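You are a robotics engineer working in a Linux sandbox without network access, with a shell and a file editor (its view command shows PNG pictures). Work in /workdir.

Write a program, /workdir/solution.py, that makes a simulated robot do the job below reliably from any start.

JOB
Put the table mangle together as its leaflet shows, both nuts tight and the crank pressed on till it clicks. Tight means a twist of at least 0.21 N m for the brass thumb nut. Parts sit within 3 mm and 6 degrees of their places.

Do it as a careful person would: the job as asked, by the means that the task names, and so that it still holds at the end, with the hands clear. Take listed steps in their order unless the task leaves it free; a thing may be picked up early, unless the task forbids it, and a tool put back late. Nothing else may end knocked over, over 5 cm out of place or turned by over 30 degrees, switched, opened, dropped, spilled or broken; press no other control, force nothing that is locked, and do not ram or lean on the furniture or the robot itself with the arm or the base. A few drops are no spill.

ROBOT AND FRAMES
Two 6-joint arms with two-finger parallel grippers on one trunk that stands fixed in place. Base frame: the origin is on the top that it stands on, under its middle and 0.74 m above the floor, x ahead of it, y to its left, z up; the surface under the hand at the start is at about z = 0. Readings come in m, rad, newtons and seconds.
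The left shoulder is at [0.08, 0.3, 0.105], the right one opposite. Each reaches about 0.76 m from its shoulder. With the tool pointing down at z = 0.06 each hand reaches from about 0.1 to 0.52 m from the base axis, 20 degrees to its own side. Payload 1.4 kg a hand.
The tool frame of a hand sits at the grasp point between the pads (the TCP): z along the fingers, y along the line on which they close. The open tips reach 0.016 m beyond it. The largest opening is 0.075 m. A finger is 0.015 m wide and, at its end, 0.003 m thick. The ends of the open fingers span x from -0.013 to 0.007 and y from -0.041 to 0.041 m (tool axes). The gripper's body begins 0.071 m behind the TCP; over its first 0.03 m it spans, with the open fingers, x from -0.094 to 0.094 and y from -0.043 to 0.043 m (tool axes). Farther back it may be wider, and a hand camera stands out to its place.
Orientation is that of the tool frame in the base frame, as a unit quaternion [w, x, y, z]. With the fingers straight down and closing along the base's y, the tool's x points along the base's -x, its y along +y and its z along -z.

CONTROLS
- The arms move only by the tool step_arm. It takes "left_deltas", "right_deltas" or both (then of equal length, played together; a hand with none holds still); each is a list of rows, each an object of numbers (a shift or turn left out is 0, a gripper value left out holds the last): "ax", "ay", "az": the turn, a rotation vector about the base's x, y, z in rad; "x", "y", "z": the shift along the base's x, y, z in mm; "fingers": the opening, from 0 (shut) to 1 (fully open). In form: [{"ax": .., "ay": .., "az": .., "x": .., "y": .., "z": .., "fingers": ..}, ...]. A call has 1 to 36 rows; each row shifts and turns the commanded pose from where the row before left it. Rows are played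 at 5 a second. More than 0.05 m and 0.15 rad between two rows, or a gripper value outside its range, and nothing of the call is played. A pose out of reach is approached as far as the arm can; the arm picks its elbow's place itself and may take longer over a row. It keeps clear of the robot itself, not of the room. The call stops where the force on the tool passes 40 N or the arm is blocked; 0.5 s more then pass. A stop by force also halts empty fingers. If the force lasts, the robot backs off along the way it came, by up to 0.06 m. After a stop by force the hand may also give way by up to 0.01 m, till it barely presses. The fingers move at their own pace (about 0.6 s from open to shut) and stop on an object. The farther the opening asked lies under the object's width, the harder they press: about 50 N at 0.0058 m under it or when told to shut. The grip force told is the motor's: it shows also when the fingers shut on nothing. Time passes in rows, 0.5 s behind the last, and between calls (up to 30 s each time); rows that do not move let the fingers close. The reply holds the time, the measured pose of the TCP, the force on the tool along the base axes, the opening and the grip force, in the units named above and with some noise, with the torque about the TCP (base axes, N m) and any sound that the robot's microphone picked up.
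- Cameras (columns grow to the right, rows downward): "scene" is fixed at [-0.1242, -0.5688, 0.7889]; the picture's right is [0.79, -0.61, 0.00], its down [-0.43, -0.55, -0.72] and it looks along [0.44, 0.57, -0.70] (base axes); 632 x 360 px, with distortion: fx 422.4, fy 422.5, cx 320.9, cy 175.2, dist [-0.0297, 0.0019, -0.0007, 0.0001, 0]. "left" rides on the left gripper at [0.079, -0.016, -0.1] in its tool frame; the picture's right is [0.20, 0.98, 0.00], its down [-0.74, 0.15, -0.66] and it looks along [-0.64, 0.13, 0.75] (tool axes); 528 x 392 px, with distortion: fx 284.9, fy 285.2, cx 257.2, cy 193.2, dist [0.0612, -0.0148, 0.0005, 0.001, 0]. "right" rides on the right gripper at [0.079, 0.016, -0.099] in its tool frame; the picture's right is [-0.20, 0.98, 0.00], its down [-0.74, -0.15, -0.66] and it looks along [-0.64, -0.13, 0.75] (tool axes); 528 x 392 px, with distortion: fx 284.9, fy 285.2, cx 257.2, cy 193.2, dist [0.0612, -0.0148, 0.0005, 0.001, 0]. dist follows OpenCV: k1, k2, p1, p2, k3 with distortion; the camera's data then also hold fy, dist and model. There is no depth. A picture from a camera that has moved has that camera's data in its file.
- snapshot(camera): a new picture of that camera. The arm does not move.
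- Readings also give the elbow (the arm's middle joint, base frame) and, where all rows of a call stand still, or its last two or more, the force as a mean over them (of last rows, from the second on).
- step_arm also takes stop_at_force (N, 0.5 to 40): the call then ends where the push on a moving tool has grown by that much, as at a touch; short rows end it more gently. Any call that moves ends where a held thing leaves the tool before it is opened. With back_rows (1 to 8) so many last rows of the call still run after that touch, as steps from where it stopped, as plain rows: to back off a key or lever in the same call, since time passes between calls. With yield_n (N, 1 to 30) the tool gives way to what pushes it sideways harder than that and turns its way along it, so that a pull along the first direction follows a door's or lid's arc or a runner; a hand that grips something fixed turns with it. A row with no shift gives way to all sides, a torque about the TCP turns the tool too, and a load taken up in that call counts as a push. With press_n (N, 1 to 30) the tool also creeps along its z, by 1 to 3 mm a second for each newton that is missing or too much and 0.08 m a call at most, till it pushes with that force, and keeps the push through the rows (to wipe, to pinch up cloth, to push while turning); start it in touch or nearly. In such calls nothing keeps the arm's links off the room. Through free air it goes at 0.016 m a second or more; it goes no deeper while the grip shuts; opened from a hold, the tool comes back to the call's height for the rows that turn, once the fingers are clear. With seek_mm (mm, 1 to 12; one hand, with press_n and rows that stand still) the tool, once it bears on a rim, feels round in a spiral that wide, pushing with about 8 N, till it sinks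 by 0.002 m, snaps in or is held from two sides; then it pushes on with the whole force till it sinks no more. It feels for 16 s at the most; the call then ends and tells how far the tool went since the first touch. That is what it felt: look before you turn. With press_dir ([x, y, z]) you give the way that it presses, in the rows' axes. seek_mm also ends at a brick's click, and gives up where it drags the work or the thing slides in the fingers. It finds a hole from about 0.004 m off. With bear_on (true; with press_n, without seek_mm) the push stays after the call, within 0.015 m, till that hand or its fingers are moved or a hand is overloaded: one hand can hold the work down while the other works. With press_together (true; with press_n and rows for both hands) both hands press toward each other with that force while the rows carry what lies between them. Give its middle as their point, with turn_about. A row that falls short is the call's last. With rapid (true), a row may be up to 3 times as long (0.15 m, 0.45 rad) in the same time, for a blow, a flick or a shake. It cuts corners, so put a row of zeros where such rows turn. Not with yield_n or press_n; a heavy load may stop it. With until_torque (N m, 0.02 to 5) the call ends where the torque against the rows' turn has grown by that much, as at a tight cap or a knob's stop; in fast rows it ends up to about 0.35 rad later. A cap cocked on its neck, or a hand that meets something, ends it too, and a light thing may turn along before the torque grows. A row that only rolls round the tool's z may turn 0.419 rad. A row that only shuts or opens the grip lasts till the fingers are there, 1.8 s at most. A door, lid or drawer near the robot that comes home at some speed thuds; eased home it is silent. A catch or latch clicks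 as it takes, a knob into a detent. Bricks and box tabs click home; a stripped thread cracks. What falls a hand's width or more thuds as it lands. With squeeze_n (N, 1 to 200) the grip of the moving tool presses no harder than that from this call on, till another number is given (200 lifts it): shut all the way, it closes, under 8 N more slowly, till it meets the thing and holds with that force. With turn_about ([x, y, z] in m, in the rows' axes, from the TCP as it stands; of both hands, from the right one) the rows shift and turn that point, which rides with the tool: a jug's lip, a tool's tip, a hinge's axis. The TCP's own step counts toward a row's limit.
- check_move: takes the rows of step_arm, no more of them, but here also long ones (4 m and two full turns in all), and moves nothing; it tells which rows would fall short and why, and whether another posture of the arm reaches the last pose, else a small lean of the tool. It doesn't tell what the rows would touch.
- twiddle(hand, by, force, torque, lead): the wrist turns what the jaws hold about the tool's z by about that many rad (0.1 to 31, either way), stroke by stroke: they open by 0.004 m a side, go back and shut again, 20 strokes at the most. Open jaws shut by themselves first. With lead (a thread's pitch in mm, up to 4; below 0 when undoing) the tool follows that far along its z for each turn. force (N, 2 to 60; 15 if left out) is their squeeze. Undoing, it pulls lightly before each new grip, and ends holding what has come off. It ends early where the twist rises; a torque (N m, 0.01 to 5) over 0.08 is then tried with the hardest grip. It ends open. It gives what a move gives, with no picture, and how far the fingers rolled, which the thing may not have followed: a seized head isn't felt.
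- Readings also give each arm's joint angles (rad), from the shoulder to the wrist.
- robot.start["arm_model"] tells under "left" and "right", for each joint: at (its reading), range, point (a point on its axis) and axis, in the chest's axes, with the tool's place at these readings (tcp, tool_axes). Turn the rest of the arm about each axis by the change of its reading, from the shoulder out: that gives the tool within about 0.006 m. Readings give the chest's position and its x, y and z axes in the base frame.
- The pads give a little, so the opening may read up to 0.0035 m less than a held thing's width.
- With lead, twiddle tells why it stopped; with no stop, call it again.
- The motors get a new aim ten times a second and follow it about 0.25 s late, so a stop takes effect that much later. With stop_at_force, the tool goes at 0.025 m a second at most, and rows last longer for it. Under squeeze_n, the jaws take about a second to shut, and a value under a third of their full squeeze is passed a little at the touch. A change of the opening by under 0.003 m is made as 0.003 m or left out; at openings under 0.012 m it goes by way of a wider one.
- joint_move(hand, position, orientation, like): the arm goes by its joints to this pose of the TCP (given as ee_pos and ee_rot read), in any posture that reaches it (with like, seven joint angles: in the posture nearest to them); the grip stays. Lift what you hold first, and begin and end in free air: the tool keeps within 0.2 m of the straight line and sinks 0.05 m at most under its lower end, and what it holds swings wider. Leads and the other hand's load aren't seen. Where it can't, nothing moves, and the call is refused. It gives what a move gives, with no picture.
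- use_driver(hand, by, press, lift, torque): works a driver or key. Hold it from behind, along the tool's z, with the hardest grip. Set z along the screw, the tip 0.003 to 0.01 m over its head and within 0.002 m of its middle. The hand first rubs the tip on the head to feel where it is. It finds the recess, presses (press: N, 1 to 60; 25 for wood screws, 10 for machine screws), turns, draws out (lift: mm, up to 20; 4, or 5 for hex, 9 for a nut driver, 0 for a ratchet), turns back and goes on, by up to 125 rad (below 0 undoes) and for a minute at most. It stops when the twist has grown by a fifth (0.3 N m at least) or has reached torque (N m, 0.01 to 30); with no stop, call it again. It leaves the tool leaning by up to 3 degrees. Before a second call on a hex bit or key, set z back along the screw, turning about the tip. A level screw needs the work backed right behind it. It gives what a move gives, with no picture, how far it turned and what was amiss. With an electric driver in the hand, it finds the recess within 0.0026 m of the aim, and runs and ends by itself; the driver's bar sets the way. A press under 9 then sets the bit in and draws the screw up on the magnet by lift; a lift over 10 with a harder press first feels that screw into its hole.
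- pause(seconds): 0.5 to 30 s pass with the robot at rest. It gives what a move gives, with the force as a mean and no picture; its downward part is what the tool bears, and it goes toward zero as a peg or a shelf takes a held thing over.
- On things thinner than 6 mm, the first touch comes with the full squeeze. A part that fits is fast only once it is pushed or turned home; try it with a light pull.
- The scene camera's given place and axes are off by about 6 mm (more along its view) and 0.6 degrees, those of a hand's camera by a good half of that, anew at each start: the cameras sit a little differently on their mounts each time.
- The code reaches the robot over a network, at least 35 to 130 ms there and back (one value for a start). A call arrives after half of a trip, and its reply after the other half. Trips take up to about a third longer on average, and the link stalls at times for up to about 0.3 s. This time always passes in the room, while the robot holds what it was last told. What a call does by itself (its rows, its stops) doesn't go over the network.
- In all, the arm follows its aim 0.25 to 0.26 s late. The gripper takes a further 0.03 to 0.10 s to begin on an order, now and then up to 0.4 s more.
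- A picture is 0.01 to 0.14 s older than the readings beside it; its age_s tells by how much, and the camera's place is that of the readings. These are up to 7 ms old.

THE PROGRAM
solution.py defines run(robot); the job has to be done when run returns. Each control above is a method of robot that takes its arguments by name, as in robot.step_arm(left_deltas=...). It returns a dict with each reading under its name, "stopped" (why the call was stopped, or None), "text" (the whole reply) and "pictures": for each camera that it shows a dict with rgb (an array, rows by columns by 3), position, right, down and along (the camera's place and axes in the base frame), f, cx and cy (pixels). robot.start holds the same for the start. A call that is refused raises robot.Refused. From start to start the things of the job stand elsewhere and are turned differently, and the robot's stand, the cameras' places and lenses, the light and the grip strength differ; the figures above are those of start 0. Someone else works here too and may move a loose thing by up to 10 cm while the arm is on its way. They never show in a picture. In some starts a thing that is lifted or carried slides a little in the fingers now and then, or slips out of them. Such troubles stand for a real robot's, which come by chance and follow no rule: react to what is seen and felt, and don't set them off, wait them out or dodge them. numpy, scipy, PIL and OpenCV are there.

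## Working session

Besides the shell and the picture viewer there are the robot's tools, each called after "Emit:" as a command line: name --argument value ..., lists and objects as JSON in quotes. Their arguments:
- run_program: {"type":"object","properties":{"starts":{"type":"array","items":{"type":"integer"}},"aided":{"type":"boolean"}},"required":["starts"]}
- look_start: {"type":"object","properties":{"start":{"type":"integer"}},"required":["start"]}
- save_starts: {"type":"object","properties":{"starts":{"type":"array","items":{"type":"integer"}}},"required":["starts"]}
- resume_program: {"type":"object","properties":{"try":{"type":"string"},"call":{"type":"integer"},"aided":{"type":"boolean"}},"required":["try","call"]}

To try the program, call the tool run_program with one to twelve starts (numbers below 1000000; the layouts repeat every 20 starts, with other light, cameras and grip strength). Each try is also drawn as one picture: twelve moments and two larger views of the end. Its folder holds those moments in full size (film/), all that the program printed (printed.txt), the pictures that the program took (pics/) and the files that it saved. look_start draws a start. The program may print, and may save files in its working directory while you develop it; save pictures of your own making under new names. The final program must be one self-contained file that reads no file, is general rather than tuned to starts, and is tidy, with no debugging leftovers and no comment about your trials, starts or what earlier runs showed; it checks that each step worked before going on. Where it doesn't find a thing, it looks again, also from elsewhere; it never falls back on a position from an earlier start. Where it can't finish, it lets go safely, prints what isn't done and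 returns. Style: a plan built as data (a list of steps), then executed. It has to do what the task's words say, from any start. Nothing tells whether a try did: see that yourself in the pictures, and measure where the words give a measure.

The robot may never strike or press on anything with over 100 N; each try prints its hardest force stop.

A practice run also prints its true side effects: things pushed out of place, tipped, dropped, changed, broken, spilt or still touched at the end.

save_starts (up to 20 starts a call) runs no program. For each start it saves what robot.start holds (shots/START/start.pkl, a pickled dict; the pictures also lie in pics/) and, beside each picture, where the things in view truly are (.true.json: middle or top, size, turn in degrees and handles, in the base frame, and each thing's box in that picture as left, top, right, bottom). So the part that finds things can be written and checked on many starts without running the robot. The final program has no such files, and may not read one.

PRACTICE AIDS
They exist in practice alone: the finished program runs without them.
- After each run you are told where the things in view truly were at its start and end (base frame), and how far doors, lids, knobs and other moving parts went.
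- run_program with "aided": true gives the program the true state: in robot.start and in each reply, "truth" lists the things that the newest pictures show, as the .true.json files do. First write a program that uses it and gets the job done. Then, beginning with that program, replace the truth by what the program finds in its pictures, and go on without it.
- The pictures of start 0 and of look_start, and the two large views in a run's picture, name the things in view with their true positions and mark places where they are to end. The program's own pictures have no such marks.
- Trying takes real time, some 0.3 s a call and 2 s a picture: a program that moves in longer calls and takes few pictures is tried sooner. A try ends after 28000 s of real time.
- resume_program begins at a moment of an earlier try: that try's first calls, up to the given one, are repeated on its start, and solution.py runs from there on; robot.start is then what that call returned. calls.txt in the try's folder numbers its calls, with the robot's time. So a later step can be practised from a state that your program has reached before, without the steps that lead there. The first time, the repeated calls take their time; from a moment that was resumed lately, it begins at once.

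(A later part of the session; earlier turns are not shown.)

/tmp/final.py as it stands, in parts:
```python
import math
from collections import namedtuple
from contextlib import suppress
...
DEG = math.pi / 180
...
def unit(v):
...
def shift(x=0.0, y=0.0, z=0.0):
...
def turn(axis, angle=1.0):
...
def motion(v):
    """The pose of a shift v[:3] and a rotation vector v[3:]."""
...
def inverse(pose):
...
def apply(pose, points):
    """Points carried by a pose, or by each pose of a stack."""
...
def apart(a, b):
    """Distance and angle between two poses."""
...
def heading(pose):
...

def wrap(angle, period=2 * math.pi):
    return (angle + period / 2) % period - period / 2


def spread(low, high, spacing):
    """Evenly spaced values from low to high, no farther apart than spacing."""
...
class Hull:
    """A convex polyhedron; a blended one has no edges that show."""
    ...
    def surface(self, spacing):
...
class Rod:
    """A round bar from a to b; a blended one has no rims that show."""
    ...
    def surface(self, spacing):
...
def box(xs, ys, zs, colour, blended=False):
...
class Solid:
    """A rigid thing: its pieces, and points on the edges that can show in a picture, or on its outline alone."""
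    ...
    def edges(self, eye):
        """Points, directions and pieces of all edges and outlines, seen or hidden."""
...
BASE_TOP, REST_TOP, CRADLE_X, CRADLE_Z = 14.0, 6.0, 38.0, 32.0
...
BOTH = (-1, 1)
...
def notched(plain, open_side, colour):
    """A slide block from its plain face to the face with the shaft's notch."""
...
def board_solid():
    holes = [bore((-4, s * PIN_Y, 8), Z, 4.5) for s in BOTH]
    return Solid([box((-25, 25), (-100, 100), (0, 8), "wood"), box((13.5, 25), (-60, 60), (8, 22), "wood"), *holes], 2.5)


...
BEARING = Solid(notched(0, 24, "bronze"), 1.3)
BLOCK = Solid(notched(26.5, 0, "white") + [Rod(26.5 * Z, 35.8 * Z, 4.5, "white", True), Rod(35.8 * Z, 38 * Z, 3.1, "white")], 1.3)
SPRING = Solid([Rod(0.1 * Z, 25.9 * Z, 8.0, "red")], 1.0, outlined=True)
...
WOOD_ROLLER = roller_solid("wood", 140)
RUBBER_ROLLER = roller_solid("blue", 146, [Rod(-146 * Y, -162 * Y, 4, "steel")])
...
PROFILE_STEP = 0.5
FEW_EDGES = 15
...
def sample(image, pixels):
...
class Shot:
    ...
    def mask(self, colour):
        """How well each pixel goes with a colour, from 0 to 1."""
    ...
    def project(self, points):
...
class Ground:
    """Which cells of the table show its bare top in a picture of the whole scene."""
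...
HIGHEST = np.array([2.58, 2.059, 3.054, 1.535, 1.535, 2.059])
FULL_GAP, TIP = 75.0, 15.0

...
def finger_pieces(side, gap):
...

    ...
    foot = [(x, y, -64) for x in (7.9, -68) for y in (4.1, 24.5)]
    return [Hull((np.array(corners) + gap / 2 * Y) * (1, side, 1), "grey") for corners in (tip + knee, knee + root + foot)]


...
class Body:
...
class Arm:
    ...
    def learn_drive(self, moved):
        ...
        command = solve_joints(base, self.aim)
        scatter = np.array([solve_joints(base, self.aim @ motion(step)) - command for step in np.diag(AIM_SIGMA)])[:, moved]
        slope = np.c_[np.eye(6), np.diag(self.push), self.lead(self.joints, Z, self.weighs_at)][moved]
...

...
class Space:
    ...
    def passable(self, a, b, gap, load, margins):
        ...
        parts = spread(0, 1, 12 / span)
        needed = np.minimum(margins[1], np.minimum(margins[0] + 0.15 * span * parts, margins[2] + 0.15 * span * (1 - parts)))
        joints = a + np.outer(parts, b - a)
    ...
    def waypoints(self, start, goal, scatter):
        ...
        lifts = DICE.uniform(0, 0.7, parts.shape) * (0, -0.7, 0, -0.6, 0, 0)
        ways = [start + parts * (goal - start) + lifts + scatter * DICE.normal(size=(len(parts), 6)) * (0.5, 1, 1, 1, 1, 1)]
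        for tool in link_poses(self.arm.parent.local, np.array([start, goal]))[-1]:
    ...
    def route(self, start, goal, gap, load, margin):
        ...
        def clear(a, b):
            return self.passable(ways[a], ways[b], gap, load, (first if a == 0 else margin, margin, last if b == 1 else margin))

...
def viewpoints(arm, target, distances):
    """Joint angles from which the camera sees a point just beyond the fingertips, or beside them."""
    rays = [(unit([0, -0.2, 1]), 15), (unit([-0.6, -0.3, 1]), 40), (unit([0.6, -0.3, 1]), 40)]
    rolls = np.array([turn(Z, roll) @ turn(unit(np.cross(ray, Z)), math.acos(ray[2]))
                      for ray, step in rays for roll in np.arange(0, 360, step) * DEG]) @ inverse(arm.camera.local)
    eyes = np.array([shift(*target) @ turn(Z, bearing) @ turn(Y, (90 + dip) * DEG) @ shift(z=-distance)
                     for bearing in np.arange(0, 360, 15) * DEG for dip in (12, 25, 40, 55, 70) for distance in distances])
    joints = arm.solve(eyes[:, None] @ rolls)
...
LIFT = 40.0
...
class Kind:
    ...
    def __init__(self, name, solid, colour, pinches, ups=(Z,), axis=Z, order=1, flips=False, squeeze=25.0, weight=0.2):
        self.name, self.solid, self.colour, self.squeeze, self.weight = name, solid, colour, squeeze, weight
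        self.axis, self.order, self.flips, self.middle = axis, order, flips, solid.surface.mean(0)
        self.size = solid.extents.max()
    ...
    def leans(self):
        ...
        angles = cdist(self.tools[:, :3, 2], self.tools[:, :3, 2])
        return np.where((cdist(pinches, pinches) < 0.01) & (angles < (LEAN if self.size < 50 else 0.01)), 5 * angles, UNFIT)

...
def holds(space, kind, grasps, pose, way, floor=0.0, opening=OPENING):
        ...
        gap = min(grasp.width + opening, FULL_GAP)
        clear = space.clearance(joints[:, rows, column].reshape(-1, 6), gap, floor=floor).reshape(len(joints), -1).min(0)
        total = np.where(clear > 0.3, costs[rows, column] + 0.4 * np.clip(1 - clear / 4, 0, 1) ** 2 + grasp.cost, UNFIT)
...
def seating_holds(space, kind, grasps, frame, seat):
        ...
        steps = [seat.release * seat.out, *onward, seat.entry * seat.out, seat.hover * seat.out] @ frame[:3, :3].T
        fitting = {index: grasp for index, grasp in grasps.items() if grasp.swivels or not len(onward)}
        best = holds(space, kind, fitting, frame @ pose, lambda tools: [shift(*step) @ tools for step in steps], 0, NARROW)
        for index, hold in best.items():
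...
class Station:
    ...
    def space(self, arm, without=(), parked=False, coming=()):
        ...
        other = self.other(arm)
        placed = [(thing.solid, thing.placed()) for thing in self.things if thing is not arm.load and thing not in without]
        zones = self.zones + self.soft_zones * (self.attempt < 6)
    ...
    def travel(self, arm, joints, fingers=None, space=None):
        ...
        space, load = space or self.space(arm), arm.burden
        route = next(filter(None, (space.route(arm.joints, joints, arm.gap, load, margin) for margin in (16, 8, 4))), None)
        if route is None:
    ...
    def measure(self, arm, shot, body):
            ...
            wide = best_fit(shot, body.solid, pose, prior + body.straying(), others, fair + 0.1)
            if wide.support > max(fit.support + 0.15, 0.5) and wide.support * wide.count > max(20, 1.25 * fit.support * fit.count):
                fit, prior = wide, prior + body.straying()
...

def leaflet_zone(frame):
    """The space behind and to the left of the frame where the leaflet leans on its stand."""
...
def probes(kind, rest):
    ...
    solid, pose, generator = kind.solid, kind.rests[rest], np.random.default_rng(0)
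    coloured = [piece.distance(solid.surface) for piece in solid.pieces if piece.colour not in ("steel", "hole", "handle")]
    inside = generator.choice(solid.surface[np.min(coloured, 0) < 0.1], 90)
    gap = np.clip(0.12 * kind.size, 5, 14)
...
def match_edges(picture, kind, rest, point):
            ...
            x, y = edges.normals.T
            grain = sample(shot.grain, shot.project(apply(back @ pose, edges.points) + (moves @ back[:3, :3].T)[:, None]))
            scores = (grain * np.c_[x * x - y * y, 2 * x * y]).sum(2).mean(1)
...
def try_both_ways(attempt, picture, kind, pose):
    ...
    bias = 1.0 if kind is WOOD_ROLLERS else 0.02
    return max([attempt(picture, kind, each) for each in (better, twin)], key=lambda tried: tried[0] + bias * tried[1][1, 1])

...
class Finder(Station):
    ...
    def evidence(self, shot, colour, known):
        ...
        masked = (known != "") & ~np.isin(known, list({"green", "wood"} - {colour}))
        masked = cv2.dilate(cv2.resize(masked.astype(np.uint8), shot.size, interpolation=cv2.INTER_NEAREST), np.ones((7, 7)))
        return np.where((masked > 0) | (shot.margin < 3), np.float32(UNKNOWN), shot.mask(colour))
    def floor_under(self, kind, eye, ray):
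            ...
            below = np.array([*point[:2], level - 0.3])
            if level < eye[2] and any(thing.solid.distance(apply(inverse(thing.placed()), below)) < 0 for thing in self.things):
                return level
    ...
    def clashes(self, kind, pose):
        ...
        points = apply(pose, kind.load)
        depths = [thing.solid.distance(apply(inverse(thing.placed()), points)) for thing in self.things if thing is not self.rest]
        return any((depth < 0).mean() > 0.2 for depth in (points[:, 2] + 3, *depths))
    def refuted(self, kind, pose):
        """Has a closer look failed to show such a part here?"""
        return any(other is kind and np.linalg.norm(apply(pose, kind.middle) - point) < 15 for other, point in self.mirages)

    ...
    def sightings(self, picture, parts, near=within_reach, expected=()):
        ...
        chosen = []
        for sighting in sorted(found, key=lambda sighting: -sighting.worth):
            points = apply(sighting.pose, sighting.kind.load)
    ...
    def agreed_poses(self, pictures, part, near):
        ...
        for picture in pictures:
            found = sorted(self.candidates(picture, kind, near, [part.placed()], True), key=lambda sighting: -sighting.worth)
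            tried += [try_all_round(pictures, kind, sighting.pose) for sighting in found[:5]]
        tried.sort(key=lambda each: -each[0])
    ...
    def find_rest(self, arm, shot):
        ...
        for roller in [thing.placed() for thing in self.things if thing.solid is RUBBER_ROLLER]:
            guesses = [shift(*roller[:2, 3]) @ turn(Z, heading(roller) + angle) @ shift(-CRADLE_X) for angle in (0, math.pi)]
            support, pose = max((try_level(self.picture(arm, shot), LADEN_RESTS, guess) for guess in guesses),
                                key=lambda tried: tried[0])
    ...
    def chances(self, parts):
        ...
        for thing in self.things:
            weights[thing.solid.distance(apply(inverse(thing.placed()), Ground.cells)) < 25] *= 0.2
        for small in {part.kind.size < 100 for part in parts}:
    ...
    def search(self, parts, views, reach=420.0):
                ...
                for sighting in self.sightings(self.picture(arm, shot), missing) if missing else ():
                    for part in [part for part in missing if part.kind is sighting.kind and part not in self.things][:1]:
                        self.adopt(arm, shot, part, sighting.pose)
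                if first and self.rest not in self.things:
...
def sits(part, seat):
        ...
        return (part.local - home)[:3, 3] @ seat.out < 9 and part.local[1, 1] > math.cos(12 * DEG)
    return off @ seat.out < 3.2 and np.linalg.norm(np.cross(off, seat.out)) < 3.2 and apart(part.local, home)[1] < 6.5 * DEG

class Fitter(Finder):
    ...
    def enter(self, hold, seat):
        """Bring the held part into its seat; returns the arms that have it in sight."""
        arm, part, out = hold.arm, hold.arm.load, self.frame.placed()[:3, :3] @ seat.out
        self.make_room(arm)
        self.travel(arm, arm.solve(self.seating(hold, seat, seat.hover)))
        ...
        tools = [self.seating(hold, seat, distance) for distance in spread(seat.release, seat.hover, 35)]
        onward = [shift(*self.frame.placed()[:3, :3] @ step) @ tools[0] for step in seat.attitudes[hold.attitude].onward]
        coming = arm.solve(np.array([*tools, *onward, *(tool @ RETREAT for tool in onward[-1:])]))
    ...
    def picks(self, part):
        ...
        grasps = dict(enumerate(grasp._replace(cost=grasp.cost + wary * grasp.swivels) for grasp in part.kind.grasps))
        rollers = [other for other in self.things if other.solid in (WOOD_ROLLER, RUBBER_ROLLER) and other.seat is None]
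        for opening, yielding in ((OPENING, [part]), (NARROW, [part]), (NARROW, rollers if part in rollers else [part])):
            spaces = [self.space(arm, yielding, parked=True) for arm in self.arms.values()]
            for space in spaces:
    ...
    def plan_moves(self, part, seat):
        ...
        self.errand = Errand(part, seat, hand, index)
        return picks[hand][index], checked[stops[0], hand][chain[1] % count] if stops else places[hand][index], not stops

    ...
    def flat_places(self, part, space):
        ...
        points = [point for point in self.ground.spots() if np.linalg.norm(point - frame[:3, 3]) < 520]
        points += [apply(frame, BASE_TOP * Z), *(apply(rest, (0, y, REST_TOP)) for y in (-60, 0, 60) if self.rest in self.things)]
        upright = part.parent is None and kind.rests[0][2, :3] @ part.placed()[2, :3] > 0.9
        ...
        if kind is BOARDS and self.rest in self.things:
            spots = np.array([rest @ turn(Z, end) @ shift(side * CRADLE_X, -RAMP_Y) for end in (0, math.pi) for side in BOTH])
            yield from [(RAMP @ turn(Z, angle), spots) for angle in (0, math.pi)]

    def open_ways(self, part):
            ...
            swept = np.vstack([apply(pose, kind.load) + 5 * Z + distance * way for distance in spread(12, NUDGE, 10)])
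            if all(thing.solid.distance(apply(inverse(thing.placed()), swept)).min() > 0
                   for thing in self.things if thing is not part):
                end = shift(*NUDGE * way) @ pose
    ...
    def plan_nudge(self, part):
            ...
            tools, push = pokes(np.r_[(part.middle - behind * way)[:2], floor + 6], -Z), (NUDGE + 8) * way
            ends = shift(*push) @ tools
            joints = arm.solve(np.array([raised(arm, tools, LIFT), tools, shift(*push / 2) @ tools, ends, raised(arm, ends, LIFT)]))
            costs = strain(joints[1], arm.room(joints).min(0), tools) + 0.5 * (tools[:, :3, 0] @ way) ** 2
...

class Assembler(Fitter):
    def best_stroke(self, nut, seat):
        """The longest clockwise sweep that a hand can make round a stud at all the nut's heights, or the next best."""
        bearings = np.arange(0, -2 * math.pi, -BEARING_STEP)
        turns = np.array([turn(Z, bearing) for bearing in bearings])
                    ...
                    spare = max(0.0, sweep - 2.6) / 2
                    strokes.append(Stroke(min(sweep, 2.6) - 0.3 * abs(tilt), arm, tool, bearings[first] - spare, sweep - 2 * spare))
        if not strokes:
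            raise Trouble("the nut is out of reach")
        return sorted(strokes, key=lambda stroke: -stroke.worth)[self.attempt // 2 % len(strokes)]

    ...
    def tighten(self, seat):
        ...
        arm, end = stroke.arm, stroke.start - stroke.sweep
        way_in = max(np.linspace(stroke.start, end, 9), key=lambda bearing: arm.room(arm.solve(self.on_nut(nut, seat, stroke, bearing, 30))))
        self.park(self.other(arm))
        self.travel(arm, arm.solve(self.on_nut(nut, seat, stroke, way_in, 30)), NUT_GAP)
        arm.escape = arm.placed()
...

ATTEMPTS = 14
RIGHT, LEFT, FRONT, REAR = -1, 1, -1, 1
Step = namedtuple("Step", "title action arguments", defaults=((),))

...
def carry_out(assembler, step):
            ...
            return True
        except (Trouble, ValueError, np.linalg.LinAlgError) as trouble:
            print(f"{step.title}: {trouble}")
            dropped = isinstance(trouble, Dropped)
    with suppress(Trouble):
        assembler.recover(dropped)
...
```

```bash
cd /workdir; cat src/30_vision.py; sed -n 1,95p src/50_belief.py
```

```text
# ----------------------------------------------------------------------------
# Pictures, and fitting solids to the edges in them
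# ----------------------------------------------------------------------------

# hue from, hue to (degrees), saturation from, saturation to
COLOURS = {
    "green": (88, 175, 0.09, 2.0),
    "blue": (205, 235, 0.30, 2.0),
    "wood": (20, 58, 0.14, 0.78),
    "bronze": (6, 100, 0.20, 2.0),
    "handle": (8, 29.5, 0.28, 2.0),
    "brass": (28, 105, 0.28, 2.0),
    "metal": (12, 62, 0.52, 2.0),
    "yellow": (36, 62, 0.50, 2.0),
    "red": (-18, 11, 0.45, 2.0),
    "white": (-180, 180, -1.0, 0.30),
    "steel": (-180, 180, -1.0, 0.45),
    "grey": (-180, 180, -1.0, 0.16),
}
NEUTRAL = ("white", "steel", "grey")
GRIPPER_TINT = np.array([1.03, 1.0, 0.97], np.float32)
PROFILE_STEP = 0.5
FEW_EDGES = 15

Edges = namedtuple("Edges", "points owners pixels normals inner outer")


def sample(image, pixels):
    pixels = pixels.astype(np.float32)
    return cv2.remap(image, pixels[..., 0], pixels[..., 1], cv2.INTER_LINEAR,
                     borderMode=cv2.BORDER_REPLICATE)


def whitening(picture):
    """The gains that make the gripper's body grey in a hand camera's picture."""
    body = np.asarray(picture["rgb"], np.float32)[-22:, 200:-200].mean((0, 1))
    return np.clip(body.mean() * GRIPPER_TINT / body, 0.85, 1.18)


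class Shot:
    """A picture freed of distortion and colour cast, and its camera's pose as read."""

    def __init__(self, picture, gains):
        self.focal = np.array([picture["f"], picture.get("fy", picture["f"])])
        self.centre = np.array([picture["cx"], picture["cy"]])
        matrix = np.array([[self.focal[0], 0, self.centre[0]], [0, self.focal[1], self.centre[1]], [0, 0, 1]])
        rgb = np.asarray(picture["rgb"], np.float32)
        self.size = np.array(rgb.shape[1::-1])
        maps = cv2.initUndistortRectifyMap(matrix, np.array(picture.get("dist", np.zeros(5)), float), None,
                                           matrix, rgb.shape[1::-1], cv2.CV_32FC1)
        covered = (maps[0] >= 0) & (maps[0] <= self.size[0] - 1) & (maps[1] >= 0) & (maps[1] <= self.size[1] - 1)
        self.margin = cv2.distanceTransform(np.pad(covered, 1).astype(np.uint8), cv2.DIST_L2, 3)[1:-1, 1:-1]
        self.rgb = np.clip(cv2.remap(rgb * gains, *maps, cv2.INTER_CUBIC, borderMode=cv2.BORDER_REPLICATE), 0, 290)
        smooth = cv2.GaussianBlur(self.rgb, (0, 0), 0.6)
        red, green, blue = smooth[..., 0], smooth[..., 1], smooth[..., 2]
        self.tone = np.dstack([(red + 2 * green + blue) / 4, 0.7 * (red - green), 0.35 * (red + green) - 0.7 * blue])
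        self.hsv = cv2.cvtColor(cv2.GaussianBlur(self.rgb, (0, 0), 0.9) + 3, cv2.COLOR_RGB2HSV)
        self.masks = {}
        self.read = np.eye(4)
        axes = np.array([picture["right"], picture["down"], picture["along"]]).T
        self.read[:3, :3] = Rotation.from_matrix(axes).as_matrix()
        self.read[:3, 3] = 1000 * np.asarray(picture["position"])

    def mask(self, colour):
        """How well each pixel goes with a colour, from 0 to 1."""
        if colour == "cream":
            level = self.hsv[..., 2] * (1 - self.hsv[..., 1])
            coarse = np.clip(level, 1, 255).astype(np.uint8)
            wide = cv2.morphologyEx(cv2.medianBlur(coarse, 7), cv2.MORPH_OPEN, np.ones((31, 31)))
            return self.mask("white") * np.clip((level / np.maximum(wide, cv2.medianBlur(coarse, 61)) - 1.08) / 0.14, 0, 1)
        if colour not in self.masks:
            low, high, pale, deep = COLOURS[colour]
            hue, saturation = self.hsv[..., 0], self.hsv[..., 1]
            off = np.abs((hue - (low + high) / 2 + 180) % 360 - 180) - (high - low) / 2
            fits = np.clip(0.5 + np.minimum(saturation - pale, deep - saturation) / 0.1, 0, 1)
            self.masks[colour] = fits if colour in NEUTRAL else fits * np.clip(0.5 - off / 8, 0, 1)
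        return self.masks[colour]

    @cached_property
    def grain(self):
        """For each pixel the direction of the step there as a doubled angle, the longer the clearer the step."""
        dx, dy = (cv2.Sobel(self.tone, -1, *order, scale=1 / 8) for order in ((1, 0), (0, 1)))
        power = (dx * dx + dy * dy).sum(2)
        usual = (1.5 + 0.012 * self.tone[..., 0]) ** 2 + 0.6 * power + 0.4 * cv2.dilate(power, np.ones((5, 5)))
        return cv2.GaussianBlur(np.dstack([(dx * dx - dy * dy).sum(2) / usual, 2 * (dx * dy).sum(2) / usual]), (0, 0), 0.8)

    def project(self, points):
        return points[..., :2] / np.maximum(points[..., 2:], 1.0) * self.focal + self.centre

    def rays(self, pixels):
        flat = (np.asarray(pixels, float) - self.centre) / self.focal
        return unit(np.concatenate([flat, np.ones(flat.shape[:-1] + (1,))], -1))

    def shows(self, points, border=4):
        pixels = np.clip(self.project(points), 0, self.size - 1).astype(int)
        return (points[..., 2] > 25) & (self.margin[pixels[..., 1], pixels[..., 0]] > border)


def cast_all(placed, rays):
    """Depth and colour of the first solid along rays from the camera."""
    depth, colour = np.full(len(rays), np.inf), np.full(len(rays), "", "U8")
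    for solid, pose in placed:
        found, which = solid.cast(inverse(pose)[:3, 3], rays @ pose[:3, :3])
        nearer = found < depth
        depth[nearer], colour[nearer] = found[nearer], solid.colours[which[nearer]]
    return depth, colour


def unblocked(placed, points):
    """Which points, in the camera's frame, have no solid in front of them."""
    return cast_all(placed, unit(points))[0] > np.linalg.norm(points, axis=1) - 4


def visible_edges(shot, solid, pose, others=(), most=700, guard=2.5):
    """The edges of a solid that show, with the colours to be expected on their two sides."""
    points, tangents, owners = solid.edges(inverse(pose)[:3, 3])
    seen = apply(pose, points)
    pixels = shot.project(seen)
    along = shot.project(seen + 0.1 * tangents @ pose[:3, :3].T) - pixels
    distance = np.linalg.norm(seen, axis=1)
    foreshortening = np.linalg.norm(along, axis=1) * distance / (0.1 * shot.focal[0])
    rows = np.flatnonzero(shot.shows(seen) & (foreshortening > 0.25))
    rows = rows[cast_all([(solid, pose)], unit(seen[rows]))[0] > distance[rows] - 0.4]
    normals = unit(along[rows][:, ::-1] * (1, -1))

    def beside(gap):
        return shot.rays(np.vstack([pixels[rows] - gap * normals, pixels[rows] + gap * normals]))

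    if len(others) and len(rows):
        free = (cast_all(others, beside(guard))[0].reshape(2, -1) > distance[rows] - 1.0).all(0)
        rows, normals = rows[free], normals[free]
    if len(rows) > most:
        pick = np.random.default_rng(0).permutation(len(rows))[:most]
        rows, normals = rows[pick], normals[pick]
    inner, outer = cast_all([(solid, pose), *others], beside(1.8))[1].reshape(2, -1)
    real = (inner != outer) | ~solid.blended[owners[rows]]
    rows = rows[real]
    return Edges(points[rows], owners[rows], pixels[rows], normals[real], inner[real], outer[real])


def edge_profiles(shot, edges, reach):
    """Along each edge's normal: how strong a step there is, and how well its colours suit."""
    offsets = np.arange(-reach - 2, reach + 2.01, PROFILE_STEP)
    line = edges.pixels[:, None] + offsets[:, None] * edges.normals[:, None]
    tangent = edges.normals[:, None, ::-1] * (1, -1)
    tone = sum(sample(shot.tone, line + side * tangent) for side in (-1.0, 0.0, 1.0)) / 3
    step = tone[:, 5:-3] - tone[:, 3:-5]
    strength = np.linalg.norm(step, axis=2)
    level = tone[:, 4:-4, 0]
    suits = np.ones_like(strength)
    for colour in set(edges.inner) | set(edges.outer):
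        for own, other, sign in ((edges.inner, edges.outer, 1), (edges.outer, edges.inner, -1)):
            rows = np.flatnonzero(own == colour)
            if not len(rows) or colour == "":
                continue
            if colour == "hole":
                suits[rows] *= np.where(sign * step[rows, :, 0] > 0, 1.0, 0.2)
                continue
            member = sample(shot.mask(colour), line[rows])
            here, there = (member[:, :-8], member[:, 8:])[::sign]
            suits[rows] *= 0.12 + 0.88 * here
            differs = (other[rows] != colour) & (other[rows] != "hole")
            if colour not in NEUTRAL:
                suits[rows[differs]] *= 1 - np.where(other[rows[differs], None] == "", 0.7, 0.3) * there[differs]
    salient = strength ** 2 / (strength ** 2 + (2.5 + 0.022 * level) ** 2)
    peaks = np.zeros_like(suits)
    middle, before, after = strength[:, 1:-1], strength[:, :-2], strength[:, 2:]
    dominant = np.sqrt(strength / (cv2.dilate(strength, np.ones((1, 15), np.uint8)) + 1e-6))
    peaks[:, 1:-1] = ((middle >= before) & (middle > after)) * (salient * suits * dominant)[:, 1:-1]
    places = np.tile(offsets[4:-4], (len(peaks), 1))
    places[:, 1:-1] += PROFILE_STEP * np.clip(0.5 * (after - before) / np.maximum(2 * middle - before - after, 1e-6), -1, 1)
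    return places, peaks


def pick_peaks(places, peaks, expected, spread):
    """For each edge the place and the worth of the best step near where it is expected."""
    worth = peaks * np.exp(-0.5 * ((places - expected[:, None]) / spread) ** 2)
    rows, best = np.arange(len(peaks)), worth.argmax(1)
    return places[rows, best], peaks[rows, best] * (worth[rows, best] > 0.02)


Fit = namedtuple("Fit", "values information support weakest count")


def fit_edges(shot, placing, covariance, others=(), start=None, rounds=4, most=700):
    """Find the values for which placing(values), a list of (solid, pose in the camera), suits the picture.

    The values are expected round zero with the given covariance. The result tells how much the picture
    alone says about them, and which share of the edges in view were found where they belong: of all,
    and of those in the direction that fared worst.
    """
    size = len(covariance)
    prior = np.linalg.inv(covariance)
    values = np.zeros(size) if start is None else np.array(start, float)
    root = np.linalg.cholesky(covariance)
    generator = np.random.default_rng(1)
    for index in range(rounds):
        placed = placing(values)
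        nudged = [placing(values + 1e-3 * root[:, k]) for k in range(size)]
        found, slopes = [], []
        for k, (solid, pose) in enumerate(placed):
            edges = visible_edges(shot, solid, pose, [*placed[:k], *placed[k + 1:], *others], most // len(placed))
            found.append(edges)
            slopes.append(np.stack([((shot.project(apply(near[k][1], edges.points)) - edges.pixels)
                                     * edges.normals).sum(1) / 1e-3 for near in nudged], 1))
        edges = Edges(*(np.concatenate(part) for part in zip(*found)))
        if len(edges.points) < 8:
            return Fit(values, np.zeros((size, size)), 0.0, 0.0, len(edges.points))
        slope = np.vstack(slopes) @ np.linalg.inv(root)
        scale = (1.0, 0.3)[index] if index < min(2, rounds - 2) else 0.0
        reach = int(np.clip(2.8 * scale * np.percentile(np.linalg.norm(slope @ root, axis=1), 80), 5, 60))
        places, peaks = edge_profiles(shot, edges, reach)
        change = np.zeros(size)
        if scale:
            change = search_peaks(peaks, reach, slope, scale * root, values, prior, generator)
        for spread in (2.5, 1.6, 1.1, 0.9) if index < rounds - 1 else (1.1, 0.9, 0.9):
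            target, worth = pick_peaks(places, peaks, slope @ change, spread)
            weight = worth / (1 + ((target - slope @ change) / (0.55 * spread)) ** 2) ** 2
            information = slope.T @ (slope * weight[:, None]) / 0.7 ** 2
            change = np.linalg.solve(information + prior, slope.T @ (weight * target) / 0.7 ** 2 - prior @ values)
        values = values + change
    hits = worth * (np.abs(target - slope @ change) < 1.1)
    facing = (edges.normals @ circle(np.zeros(3), Z, 1, 0.4)[0][:, :2].T) ** 2
    return Fit(values, information, hits.mean(), (hits @ facing / (facing.sum(0) + 0.1)).min(), len(hits))


def best_fit(shot, solid, pose, covariance, others, enough):
    """Fit a solid's pose from several beginnings, till enough of its edges are found."""
    most, fits = 700 + 500 * (solid is FRAME), []
    for start in (None, *np.random.default_rng(0).multivariate_normal(np.zeros(6), covariance, 5)):
        fits.append(fit_edges(shot, lambda v: [(solid, pose @ motion(v))], covariance, others, start, most=most))
        if fits[-1].support > enough or fits[0].count < FEW_EDGES:
            break
    return max(fits, key=lambda fit: fit.support * (fit.count >= FEW_EDGES) * min(1, fit.count / (0.7 * fits[0].count + 1)))


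def search_peaks(peaks, reach, slope, root, values, prior, generator):
    """Random search for the change of the values that lays most edges on steps."""
    rows = generator.permutation(len(peaks))[:260]
    peaks, slope = peaks[rows].astype(np.float32), slope[rows]
    changes = generator.normal(size=(1500, len(values))) @ root.T
    changes[0] = 0
    blur = max(1.2, reach / 9)
    for _ in range(7):
        half = int(2.5 * blur / PROFILE_STEP)
        bell = np.exp(-0.5 * (np.arange(-half, half + 1) * PROFILE_STEP / blur) ** 2).astype(np.float32)
        field = np.exp(cv2.dilate(np.log(peaks + 1e-3), np.ones((1, 3), np.uint8)))
        field = np.minimum(cv2.filter2D(field, -1, bell[None] / 3, borderType=cv2.BORDER_CONSTANT), 1.0)
        field[:, [0, -1]] = field.mean() / 2
        columns = np.clip((changes @ slope.T + reach) / PROFILE_STEP + 0.5, 0, field.shape[1] - 1).astype(int)
        total = values + changes
        score = field[np.arange(len(rows)), columns].mean(1) - 0.004 * ((total @ prior) * total).sum(1)
        best = changes[np.argsort(-score)[:25]]
        root = root * 0.62
        changes = np.repeat(best, 30, 0) + generator.normal(size=(750, len(values))) @ root.T * 0.6
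        changes[:25] = best
        blur = max(0.9, blur * 0.7)
    return best[0]


# ----------------------------------------------------------------------------
# What is believed: one Kalman filter over the arms' errors and the things' poses
# ----------------------------------------------------------------------------

def sigmas(millimetres, degrees):
    return np.r_[np.ones(3) * millimetres, np.ones(3) * degrees * DEG]


class Body:
    """Something with a pose on a parent: the table (None), an arm or another body."""

    def __init__(self, name, solid, local, parent=None):
        self.name, self.solid, self.local, self.parent = name, solid, local, parent
        self.slots = None

    def placed(self, change=None):
        pose = self.local if change is None else self.local @ motion(change[self.slots])
        return pose if self.parent is None else self.parent.placed(change) @ pose

    def correct(self, change):
        self.local = self.local @ motion(change)


def lineage(body):
    return [] if body is None else [body] + lineage(body.parent)


def relative(a, b, change=None):
    return b.placed(change) if a is None else inverse(a.placed(change)) @ b.placed(change)


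class Belief:
    def __init__(self):
        self.bodies, self.covariance = [], np.zeros((0, 0))

    def add(self, body, sigma):
        known = len(self.covariance)
        body.slots = np.arange(known, known + len(sigma))
        self.bodies.append(body)
        self.covariance = np.pad(self.covariance, (0, len(sigma)))
        self.loosen(body.slots, sigma)
        return body

    def loosen(self, slots, sigma, keep=1.0):
        """Keep a share of the present errors and add new ones."""
        self.covariance[slots] *= keep
        self.covariance[:, slots] *= keep
        self.covariance[slots, slots] += np.square(sigma)

    def assume(self, body, parent, local):
        """Take a body to be exactly at a pose on a parent."""
        body.parent, body.local = parent, local
        self.loosen(body.slots, np.zeros(6), keep=0.0)

    def widen(self, body, covariance):
        self.covariance[np.ix_(body.slots, body.slots)] += covariance

    def slope(self, a, b):
        """How the pose of b, seen from a, changes with each error."""
        size = len(self.covariance)
        slope, back = np.zeros((6, size)), inverse(relative(a, b))
        for body in set(lineage(a)) ^ set(lineage(b)):
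            for slot in body.slots:
                step = back @ relative(a, b, 1e-6 * (np.arange(size) == slot))
                slope[:, slot] = 1e6 * np.r_[step[:3, 3], step[2, 1], step[0, 2], step[1, 0]]
        return slope

    def doubt(self, a, b):
        slope = self.slope(a, b)
        return slope @ self.covariance @ slope.T

    def learn(self, slope, information, evidence):
        """Take in a measurement of slope @ errors, given in information form."""
        cross = self.covariance @ slope.T
        gain = cross @ np.linalg.inv(np.eye(len(slope)) + information @ slope @ cross)
        change = gain @ evidence
        self.covariance = self.covariance - gain @ information @ cross.T
        self.covariance = (self.covariance + self.covariance.T) / 2
        for body in self.bodies:
            body.correct(change[body.slots])


# ----------------------------------------------------------------------------
# Driving an arm whose joints are springs with friction
# ----------------------------------------------------------------------------

OFFSET_SIGMA = np.array([0.8, 0.9, 0.8, 2.8, 1.5, 3.5]) * DEG
TOOL_SIGMA = 5.0
SLACK_SIGMA = np.array([0.07, 0.05, 0.05, 0.09, 0.12, 0.09]) * DEG
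BACKLASH = np.array([0.13, 0, 0, 0, 0.02, 0.04]) * DEG
FRICTION = np.array([0.15, 0.33, 0.2, 0.27, 0.24, 0.22]) * DEG
STIFFNESS = np.array([80.0, 80, 80, 10, 10, 10]) * 1000
AIM_SIGMA = sigmas(0.5, 0.08)
```

```bash
cd /workdir; python3 - <<'E'
exec(open('/workdir/dev/sub.py').read())
G,M,V,A,B,P,R,O,F,H,S,L=['src/'+f for f in '10_geometry.py 20_models.py 30_vision.py 40_arm.py 50_belief.py 60_planning.py 65_grasping.py 70_robot.py 75_finding.py 80_handling.py 85_fastening.py 90_plan.py'.split()]
sub(G,'import math\n','''"""Puts the table mangle together.

The plan at the end of this file lists the leaflet's steps, and `run` carries them out one by one. Parts are found
and measured by fitting their shapes to the edges in the hand cameras' pictures. The same fits keep correcting what
is believed of the arms, so that a part is steered into its seat by eye and then checked there. A step that goes
wrong is backed out of and tried again.
"""

import math
''')
sub(G,'''def wrap(angle, period=2 * math.pi):
    return (angle + period / 2) % period - period / 2


''','')
sub(A,'FULL_GAP, TIP = 75.0, 15.0','FULL_GAP = 75.0')
sub(R,'self.axis, self.order, self.flips, self.middle = axis, order, flips, solid.surface.mean(0)','self.axis, self.order, self.middle = axis, order, solid.surface.mean(0)')
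sub(M,'''    return Solid([box((-25, 25), (-100, 100), (0, 8), "wood"), box((13.5, 25), (-60, 60), (8, 22), "wood"), *holes], 2.5)''',
'''    rib = box((13.5, 25), (-60, 60), (8, 22), "wood")
    return Solid([box((-25, 25), (-100, 100), (0, 8), "wood"), rib, *holes], 2.5)''')
sub(M,'''BLOCK = Solid(notched(26.5, 0, "white") + [Rod(26.5 * Z, 35.8 * Z, 4.5, "white", True), Rod(35.8 * Z, 38 * Z, 3.1, "white")], 1.3)''',
'''BLOCK = Solid([*notched(26.5, 0, "white"), Rod(26.5 * Z, 35.8 * Z, 4.5, "white", True),
               Rod(35.8 * Z, 38 * Z, 3.1, "white")], 1.3)''')
sub(V,'''            return self.mask("white") * np.clip((level / np.maximum(wide, cv2.medianBlur(coarse, 61)) - 1.08) / 0.14, 0, 1)''',
'''            brighter = level / np.maximum(wide, cv2.medianBlur(coarse, 61))
            return self.mask("white") * np.clip((brighter - 1.08) / 0.14, 0, 1)''')
sub(V,'''        return cv2.GaussianBlur(np.dstack([(dx * dx - dy * dy).sum(2) / usual, 2 * (dx * dy).sum(2) / usual]), (0, 0), 0.8)''',
'''        doubled = np.dstack([(dx * dx - dy * dy).sum(2) / usual, 2 * (dx * dy).sum(2) / usual])
        return cv2.GaussianBlur(doubled, (0, 0), 0.8)''')
sub(V,'''    places[:, 1:-1] += PROFILE_STEP * np.clip(0.5 * (after - before) / np.maximum(2 * middle - before - after, 1e-6), -1, 1)''',
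'''    bend = np.maximum(2 * middle - before - after, 1e-6)
    places[:, 1:-1] += PROFILE_STEP * np.clip(0.5 * (after - before) / bend, -1, 1)''')
sub(V,'''    return max(fits, key=lambda fit: fit.support * (fit.count >= FEW_EDGES) * min(1, fit.count / (0.7 * fits[0].count + 1)))''',
'''    plenty = 0.7 * fits[0].count + 1
    return max(fits, key=lambda fit: fit.support * (fit.count >= FEW_EDGES) * min(1, fit.count / plenty))''')
sub(V,'expected, spread):','expected, width):');sub(V,'expected[:, None]) / spread)','expected[:, None]) / width)')
sub(V,'for spread in (2.5','for width in (2.5');sub(V,'slope @ change, spread)','slope @ change, width)');sub(V,'(0.55 * spread)','(0.55 * width)')
sub(A,'''    return [Hull((np.array(corners) + gap / 2 * Y) * (1, side, 1), "grey") for corners in (tip + knee, knee + root + foot)]''',
'''    return [Hull((np.array(corners) + gap / 2 * Y) * (1, side, 1), "grey")
            for corners in (tip + knee, knee + root + foot)]''')
sub(B,'class Belief:\n','class Belief:\n    """The covariance of all bodies\' errors; what a measurement shows is corrected at once."""\n\n')
sub(B,'''        scatter = np.array([solve_joints(base, self.aim @ motion(step)) - command for step in np.diag(AIM_SIGMA)])[:, moved]''',
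'''        near = np.array([solve_joints(base, self.aim @ motion(step)) for step in np.diag(AIM_SIGMA)])
        scatter = (near - command)[:, moved]''')
sub(P,'''        needed = np.minimum(margins[1], np.minimum(margins[0] + 0.15 * span * parts, margins[2] + 0.15 * span * (1 - parts)))''',
'''        eased = np.minimum(margins[0] + 0.15 * span * parts, margins[2] + 0.15 * span * (1 - parts))
        needed = np.minimum(margins[1], eased)''')
sub(P,'''        ways = [start + parts * (goal - start) + lifts + scatter * DICE.normal(size=(len(parts), 6)) * (0.5, 1, 1, 1, 1, 1)]''',
'''        strays = scatter * DICE.normal(size=(len(parts), 6)) * (0.5, 1, 1, 1, 1, 1)
        ways = [start + parts * (goal - start) + lifts + strays]''')
sub(P,'''            return self.passable(ways[a], ways[b], gap, load, (first if a == 0 else margin, margin, last if b == 1 else margin))''',
'''            margins = first if a == 0 else margin, margin, last if b == 1 else margin
            return self.passable(ways[a], ways[b], gap, load, margins)''')
sub(P,'''for bearing in np.arange(0, 360, 15) * DEG for dip in (12, 25, 40, 55, 70) for distance in distances])''',
'''for bearing, dip, distance in product(np.arange(0, 360, 15) * DEG, dips, distances)])''')
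sub(P,'''    rays = [(unit([0, -0.2, 1]), 15), (unit([-0.6, -0.3, 1]), 40), (unit([0.6, -0.3, 1]), 40)]
''','''    rays = [(unit([0, -0.2, 1]), 15), (unit([-0.6, -0.3, 1]), 40), (unit([0.6, -0.3, 1]), 40)]
    dips = 12, 25, 40, 55, 70
''')
sub(R,'''        return np.where((cdist(pinches, pinches) < 0.01) & (angles < (LEAN if self.size < 50 else 0.01)), 5 * angles, UNFIT)''',
'''        slight = angles < (LEAN if self.size < 50 else 0.01)
        return np.where((cdist(pinches, pinches) < 0.01) & slight, 5 * angles, UNFIT)''')
sub(R,'''        clear = space.clearance(joints[:, rows, column].reshape(-1, 6), gap, floor=floor).reshape(len(joints), -1).min(0)''',
'''        postures = joints[:, rows, column].reshape(-1, 6)
        clear = space.clearance(postures, gap, floor=floor).reshape(len(joints), -1).min(0)''')
sub(R,'''        best = holds(space, kind, fitting, frame @ pose, lambda tools: [shift(*step) @ tools for step in steps], 0, NARROW)''',
'''        best = holds(space, kind, suited, frame @ pose, lambda tools: [shift(*step) @ tools for step in steps],
                     opening=NARROW)''')
sub(R,'fitting = {index','suited = {index')
sub(O,'''        placed = [(thing.solid, thing.placed()) for thing in self.things if thing is not arm.load and thing not in without]''',
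'''        placed = [(thing.solid, thing.placed()) for thing in self.things if thing not in (arm.load, *without)]''')
sub(O,'''        route = next(filter(None, (space.route(arm.joints, joints, arm.gap, load, margin) for margin in (16, 8, 4))), None)''',
'''        routes = (space.route(arm.joints, joints, arm.gap, load, margin) for margin in (16, 8, 4))
        route = next(filter(None, routes), None)''')
sub(O,'''            if wide.support > max(fit.support + 0.15, 0.5) and wide.support * wide.count > max(20, 1.25 * fit.support * fit.count):''',
'''            more = wide.support * wide.count > max(20, 1.25 * fit.support * fit.count)
            if more and wide.support > max(fit.support + 0.15, 0.5):''')
sub(F,'''    coloured = [piece.distance(solid.surface) for piece in solid.pieces if piece.colour not in ("steel", "hole", "handle")]''',
'''    coloured = [piece.distance(solid.surface) for piece in solid.pieces
                if piece.colour not in ("steel", "hole", "handle")]''')
sub(F,'''            grain = sample(shot.grain, shot.project(apply(back @ pose, edges.points) + (moves @ back[:3, :3].T)[:, None]))''',
'''            moved = apply(back @ pose, edges.points) + (moves @ back[:3, :3].T)[:, None]
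            grain = sample(shot.grain, shot.project(moved))''')
sub(F,'''    return max([attempt(picture, kind, each) for each in (better, twin)], key=lambda tried: tried[0] + bias * tried[1][1, 1])''',
'''    both = [attempt(picture, kind, each) for each in (better, twin)]
    return max(both, key=lambda tried: tried[0] + bias * tried[1][1, 1])''')
sub(F,'''        masked = cv2.dilate(cv2.resize(masked.astype(np.uint8), shot.size, interpolation=cv2.INTER_NEAREST), np.ones((7, 7)))''',
'''        masked = cv2.resize(masked.astype(np.uint8), shot.size, interpolation=cv2.INTER_NEAREST)
        masked = cv2.dilate(masked, np.ones((7, 7)))''')
sub(B,'''    def correct(self, change):
        self.local = self.local @ motion(change)
''','''    def correct(self, change):
        self.local = self.local @ motion(change)

    def distance(self, points):
        return self.solid.distance(apply(inverse(self.placed()), points))
''')
sub(F,'any(thing.solid.distance(apply(inverse(thing.placed()), below)) < 0 for','any(thing.distance(below) < 0 for')
sub(F,'[thing.solid.distance(apply(inverse(thing.placed()), points)) for thing','[thing.distance(points) for thing')
sub(F,'thing.solid.distance(apply(inverse(thing.placed()), Ground.cells))','thing.distance(Ground.cells)')
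sub(H,'''            if all(thing.solid.distance(apply(inverse(thing.placed()), swept)).min() > 0
                   for thing in self.things if thing is not part):''','''            if all(thing.distance(swept).min() > 0 for thing in self.things if thing is not part):''')
sub(F,'''        return any(other is kind and np.linalg.norm(apply(pose, kind.middle) - point) < 15 for other, point in self.mirages)''',
'''        middle = apply(pose, kind.middle)
        return any(other is kind and np.linalg.norm(middle - point) < 15 for other, point in self.mirages)''')
sub(F,'''            found = sorted(self.candidates(picture, kind, near, [part.placed()], True), key=lambda sighting: -sighting.worth)
            tried += [try_all_round(pictures, kind, sighting.pose) for sighting in found[:5]]''',
'''            found = best_first(self.candidates(picture, kind, near, [part.placed()], True))
            tried += [try_all_round(pictures, kind, sighting.pose) for sighting in found[:5]]''')
sub(F,'for sighting in sorted(found, key=lambda sighting: -sighting.worth):','for sighting in best_first(found):')
sub(F,'''def leaflet_zone(frame):''','''def best_first(choices):
    return sorted(choices, key=lambda choice: -choice.worth)


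def leaflet_zone(frame):''')
sub(S,'sorted(strokes, key=lambda stroke: -stroke.worth)','best_first(strokes)')
sub(F,'''            guesses = [shift(*roller[:2, 3]) @ turn(Z, heading(roller) + angle) @ shift(-CRADLE_X) for angle in (0, math.pi)]''',
'''            guesses = [shift(*roller[:2, 3]) @ turn(Z, heading(roller) + angle) @ shift(-CRADLE_X)
                       for angle in (0, math.pi)]''')
sub(F,'''                    for part in [part for part in missing if part.kind is sighting.kind and part not in self.things][:1]:
                        self.adopt(arm, shot, part, sighting.pose)''','''                    takers = [part for part in missing if part.kind is sighting.kind and part not in self.things]
                    if takers:
                        self.adopt(arm, shot, takers[0], sighting.pose)''')
sub(H,'''    return off @ seat.out < 3.2 and np.linalg.norm(np.cross(off, seat.out)) < 3.2 and apart(part.local, home)[1] < 6.5 * DEG''',
'''    worst = max(off @ seat.out, np.linalg.norm(np.cross(off, seat.out)))
    return worst < 3.2 and apart(part.local, home)[1] < 6.5 * DEG''')
sub(H,'''        onward = [shift(*self.frame.placed()[:3, :3] @ step) @ tools[0] for step in seat.attitudes[hold.attitude].onward]''',
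'''        onward = [shift(*axes @ step) @ tools[0] for step in seat.attitudes[hold.attitude].onward]''')
sub(H,'''        arm, part, out = hold.arm, hold.arm.load, self.frame.placed()[:3, :3] @ seat.out
''','''        arm, part, axes = hold.arm, hold.arm.load, self.frame.placed()[:3, :3]
        out = axes @ seat.out
''')
sub(H,'''        rollers = [other for other in self.things if other.solid in (WOOD_ROLLER, RUBBER_ROLLER) and other.seat is None]
        for opening, yielding in ((OPENING, [part]), (NARROW, [part]), (NARROW, rollers if part in rollers else [part])):
''','''        rollers = [other for other in self.parts if other.kind in ROLLERS and not other.seat and other in self.things]
        for opening, yielding in [(OPENING, [part]), (NARROW, [part])] + [(NARROW, rollers)] * (part in rollers):
''')
sub(H,'''        return picks[hand][index], checked[stops[0], hand][chain[1] % count] if stops else places[hand][index], not stops''',
'''        place = checked[stops[0], hand][chain[1] % count] if stops else places[hand][index]
        return picks[hand][index], place, not stops''')
sub(H,'''        points += [apply(frame, BASE_TOP * Z), *(apply(rest, (0, y, REST_TOP)) for y in (-60, 0, 60) if self.rest in self.things)]''',
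'''        points += [apply(frame, BASE_TOP * Z)]
        points += [apply(rest, (0, y, REST_TOP)) for y in (-60, 0, 60) if self.rest in self.things]''')
sub(H,'''            spots = np.array([rest @ turn(Z, end) @ shift(side * CRADLE_X, -RAMP_Y) for end in (0, math.pi) for side in BOTH])''',
'''            spots = np.array([rest @ turn(Z, end) @ shift(side * CRADLE_X, -RAMP_Y)
                              for end in (0, math.pi) for side in BOTH])''')
sub(H,'''            ends = shift(*push) @ tools
            joints = arm.solve(np.array([raised(arm, tools, LIFT), tools, shift(*push / 2) @ tools, ends, raised(arm, ends, LIFT)]))''',
'''            middles, ends = shift(*push / 2) @ tools, shift(*push) @ tools
            joints = arm.solve(np.array([raised(arm, tools, LIFT), tools, middles, ends, raised(arm, ends, LIFT)]))''')
sub(S,'''                    strokes.append(Stroke(min(sweep, 2.6) - 0.3 * abs(tilt), arm, tool, bearings[first] - spare, sweep - 2 * spare))''',
'''                    worth = min(sweep, 2.6) - 0.3 * abs(tilt)
                    strokes.append(Stroke(worth, arm, tool, bearings[first] - spare, sweep - 2 * spare))''')
sub(S,'''        way_in = max(np.linspace(stroke.start, end, 9), key=lambda bearing: arm.room(arm.solve(self.on_nut(nut, seat, stroke, bearing, 30))))
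        self.park(self.other(arm))
        self.travel(arm, arm.solve(self.on_nut(nut, seat, stroke, way_in, 30)), NUT_GAP)''',
'''        above = {bearing: arm.solve(self.on_nut(nut, seat, stroke, bearing, 30))
                 for bearing in np.linspace(stroke.start, end, 9)}
        way_in = max(above, key=lambda bearing: arm.room(above[bearing]))
        self.park(self.other(arm))
        self.travel(arm, above[way_in], NUT_GAP)''')
sub(S,'class Assembler(Fitter):\n','class Assembler(Fitter):\n    """Also screws the nuts down and presses the crank on."""\n\n')
sub(L,'''        except (Trouble, ValueError, np.linalg.LinAlgError) as trouble:''','''        except MISHAPS as trouble:''')
sub(L,'with suppress(Trouble):','with suppress(*MISHAPS):')
sub(L,'ATTEMPTS = 14\n','ATTEMPTS = 14\nMISHAPS = (Trouble, ValueError, LookupError)\n')
E
python3 dev/final.py /tmp/final.py; python3 dev/lint.py /tmp/final.py 120 v; python3 -c "import numpy as np;print(np.__version__,issubclass(np.linalg.LinAlgError,ValueError))"; grep -n "wrap(\|\bTIP\b\|\.flips" dev/*.py | grep -v "^dev/sol_" | head
```

```text
2906 lines
unread attributes []
undefined self. ['cells', 'xs', 'ys']
undefined names []
unread fields Errand ['part', 'hand', 'index']
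2906 lines; {110: 118, 120: 0, 125: 0, 130: 0}
2.3.5 True
```

```bash
cd /workdir; grep -E "k[0-9]+ z" runs/028_start505/log.txt | cut -c1-150 | tail -12; cat runs/032_start505/printed.txt | head; ls runs/032_start505 runs/032_start505/pics | head -20
```

```text
  #953 t1680 k4 z 169.6 sq 12 twist [0.12 0.09] left off [0. 0. 0.] [0. 0. 0.] F [-3.5 -1.1 -0.5] gap 27.0 W 0.00
  #961 t1695 k5 z 169.2 sq 12 twist [ 0.13 -0.01] left off [0. 0. 0.] [0. 0. 0.] F [2.8 0.8 1.8] gap 27.4 W 0.00
  #967 t1709 k6 z 168.9 sq 12 twist [0.08 0.11] left off [0. 0. 0.] [0. 0. 0.] F [-3.7 -1.  -0.5] gap 26.8 W 0.00
  #974 t1723 k7 z 168.5 sq 12 twist [0.07 0.08] left off [0. 0. 0.] [0. 0. 0.] F [-4.2 -1.5  0.1] gap 27.4 W 0.00
  #982 t1738 k8 z 168.0 sq 12 twist [0.13 0.07] left off [0. 0. 0.] [0. 0. 0.] F [-2.7 -1.   0.5] gap 27.4 W 0.00
  #988 t1752 k9 z 167.6 sq 12 twist [0.09 0.09] left off [0. 0. 0.] [0. 0. 0.] F [-3.5 -1.4  0.2] gap 26.8 W 0.00
  #995 t1765 k10 z 167.3 sq 12 twist [0.06 0.13] left off [0. 0. 0.] [0. 0. 0.] F [-5.4 -2.2  0.8] gap 27.4 W 0.00
  #1001 t1779 k11 z 166.9 sq 12 twist [0.08 0.1 ] left off [0. 0. 0.] [0. 0. 0.] F [-3.8 -0.5 -0.5] gap 27.2 W 0.00
  #1008 t1793 k12 z 166.6 sq 12 twist [0.06 0.1 ] left off [0. 0. 0.] [0. 0. 0.] F [-5.  -1.9  0.1] gap 27.0 W 0.00
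  #1014 t1806 k13 z 166.2 sq 12 twist [0.1  0.06] left off [0. 0. 0.] [0. 0. 0.] F [-3.8 -0.7 -0.3] gap 27.4 W 0.00
  #1021 t1820 k14 z 165.8 sq 12 twist [0.06 0.11] left off [0. 0. 0.] [0. 0. 0.] F [-2.6 -0.8  0. ] gap 27.0 W 0.00
  #1032 t1836 k15 z 165.5 sq 30 twist [0.09 0.13 0.11 0.19 0.24 0.31 0.44] left off [0. 0. 0.] [0. 0. 0.] F [-1.4 -1.8  0.9] gap 26.4 W 0.00
DONE
runs/032_start505:
calls.txt
ck_20.pkl
ck_21.pkl
film
film.png
fits
log.txt
pics
printed.txt
scans
solution.py
stiff.txt

runs/032_start505/pics:
1285_right.json
1285_right.png
1287_right.json
1287_right.png
1289_right.json
```

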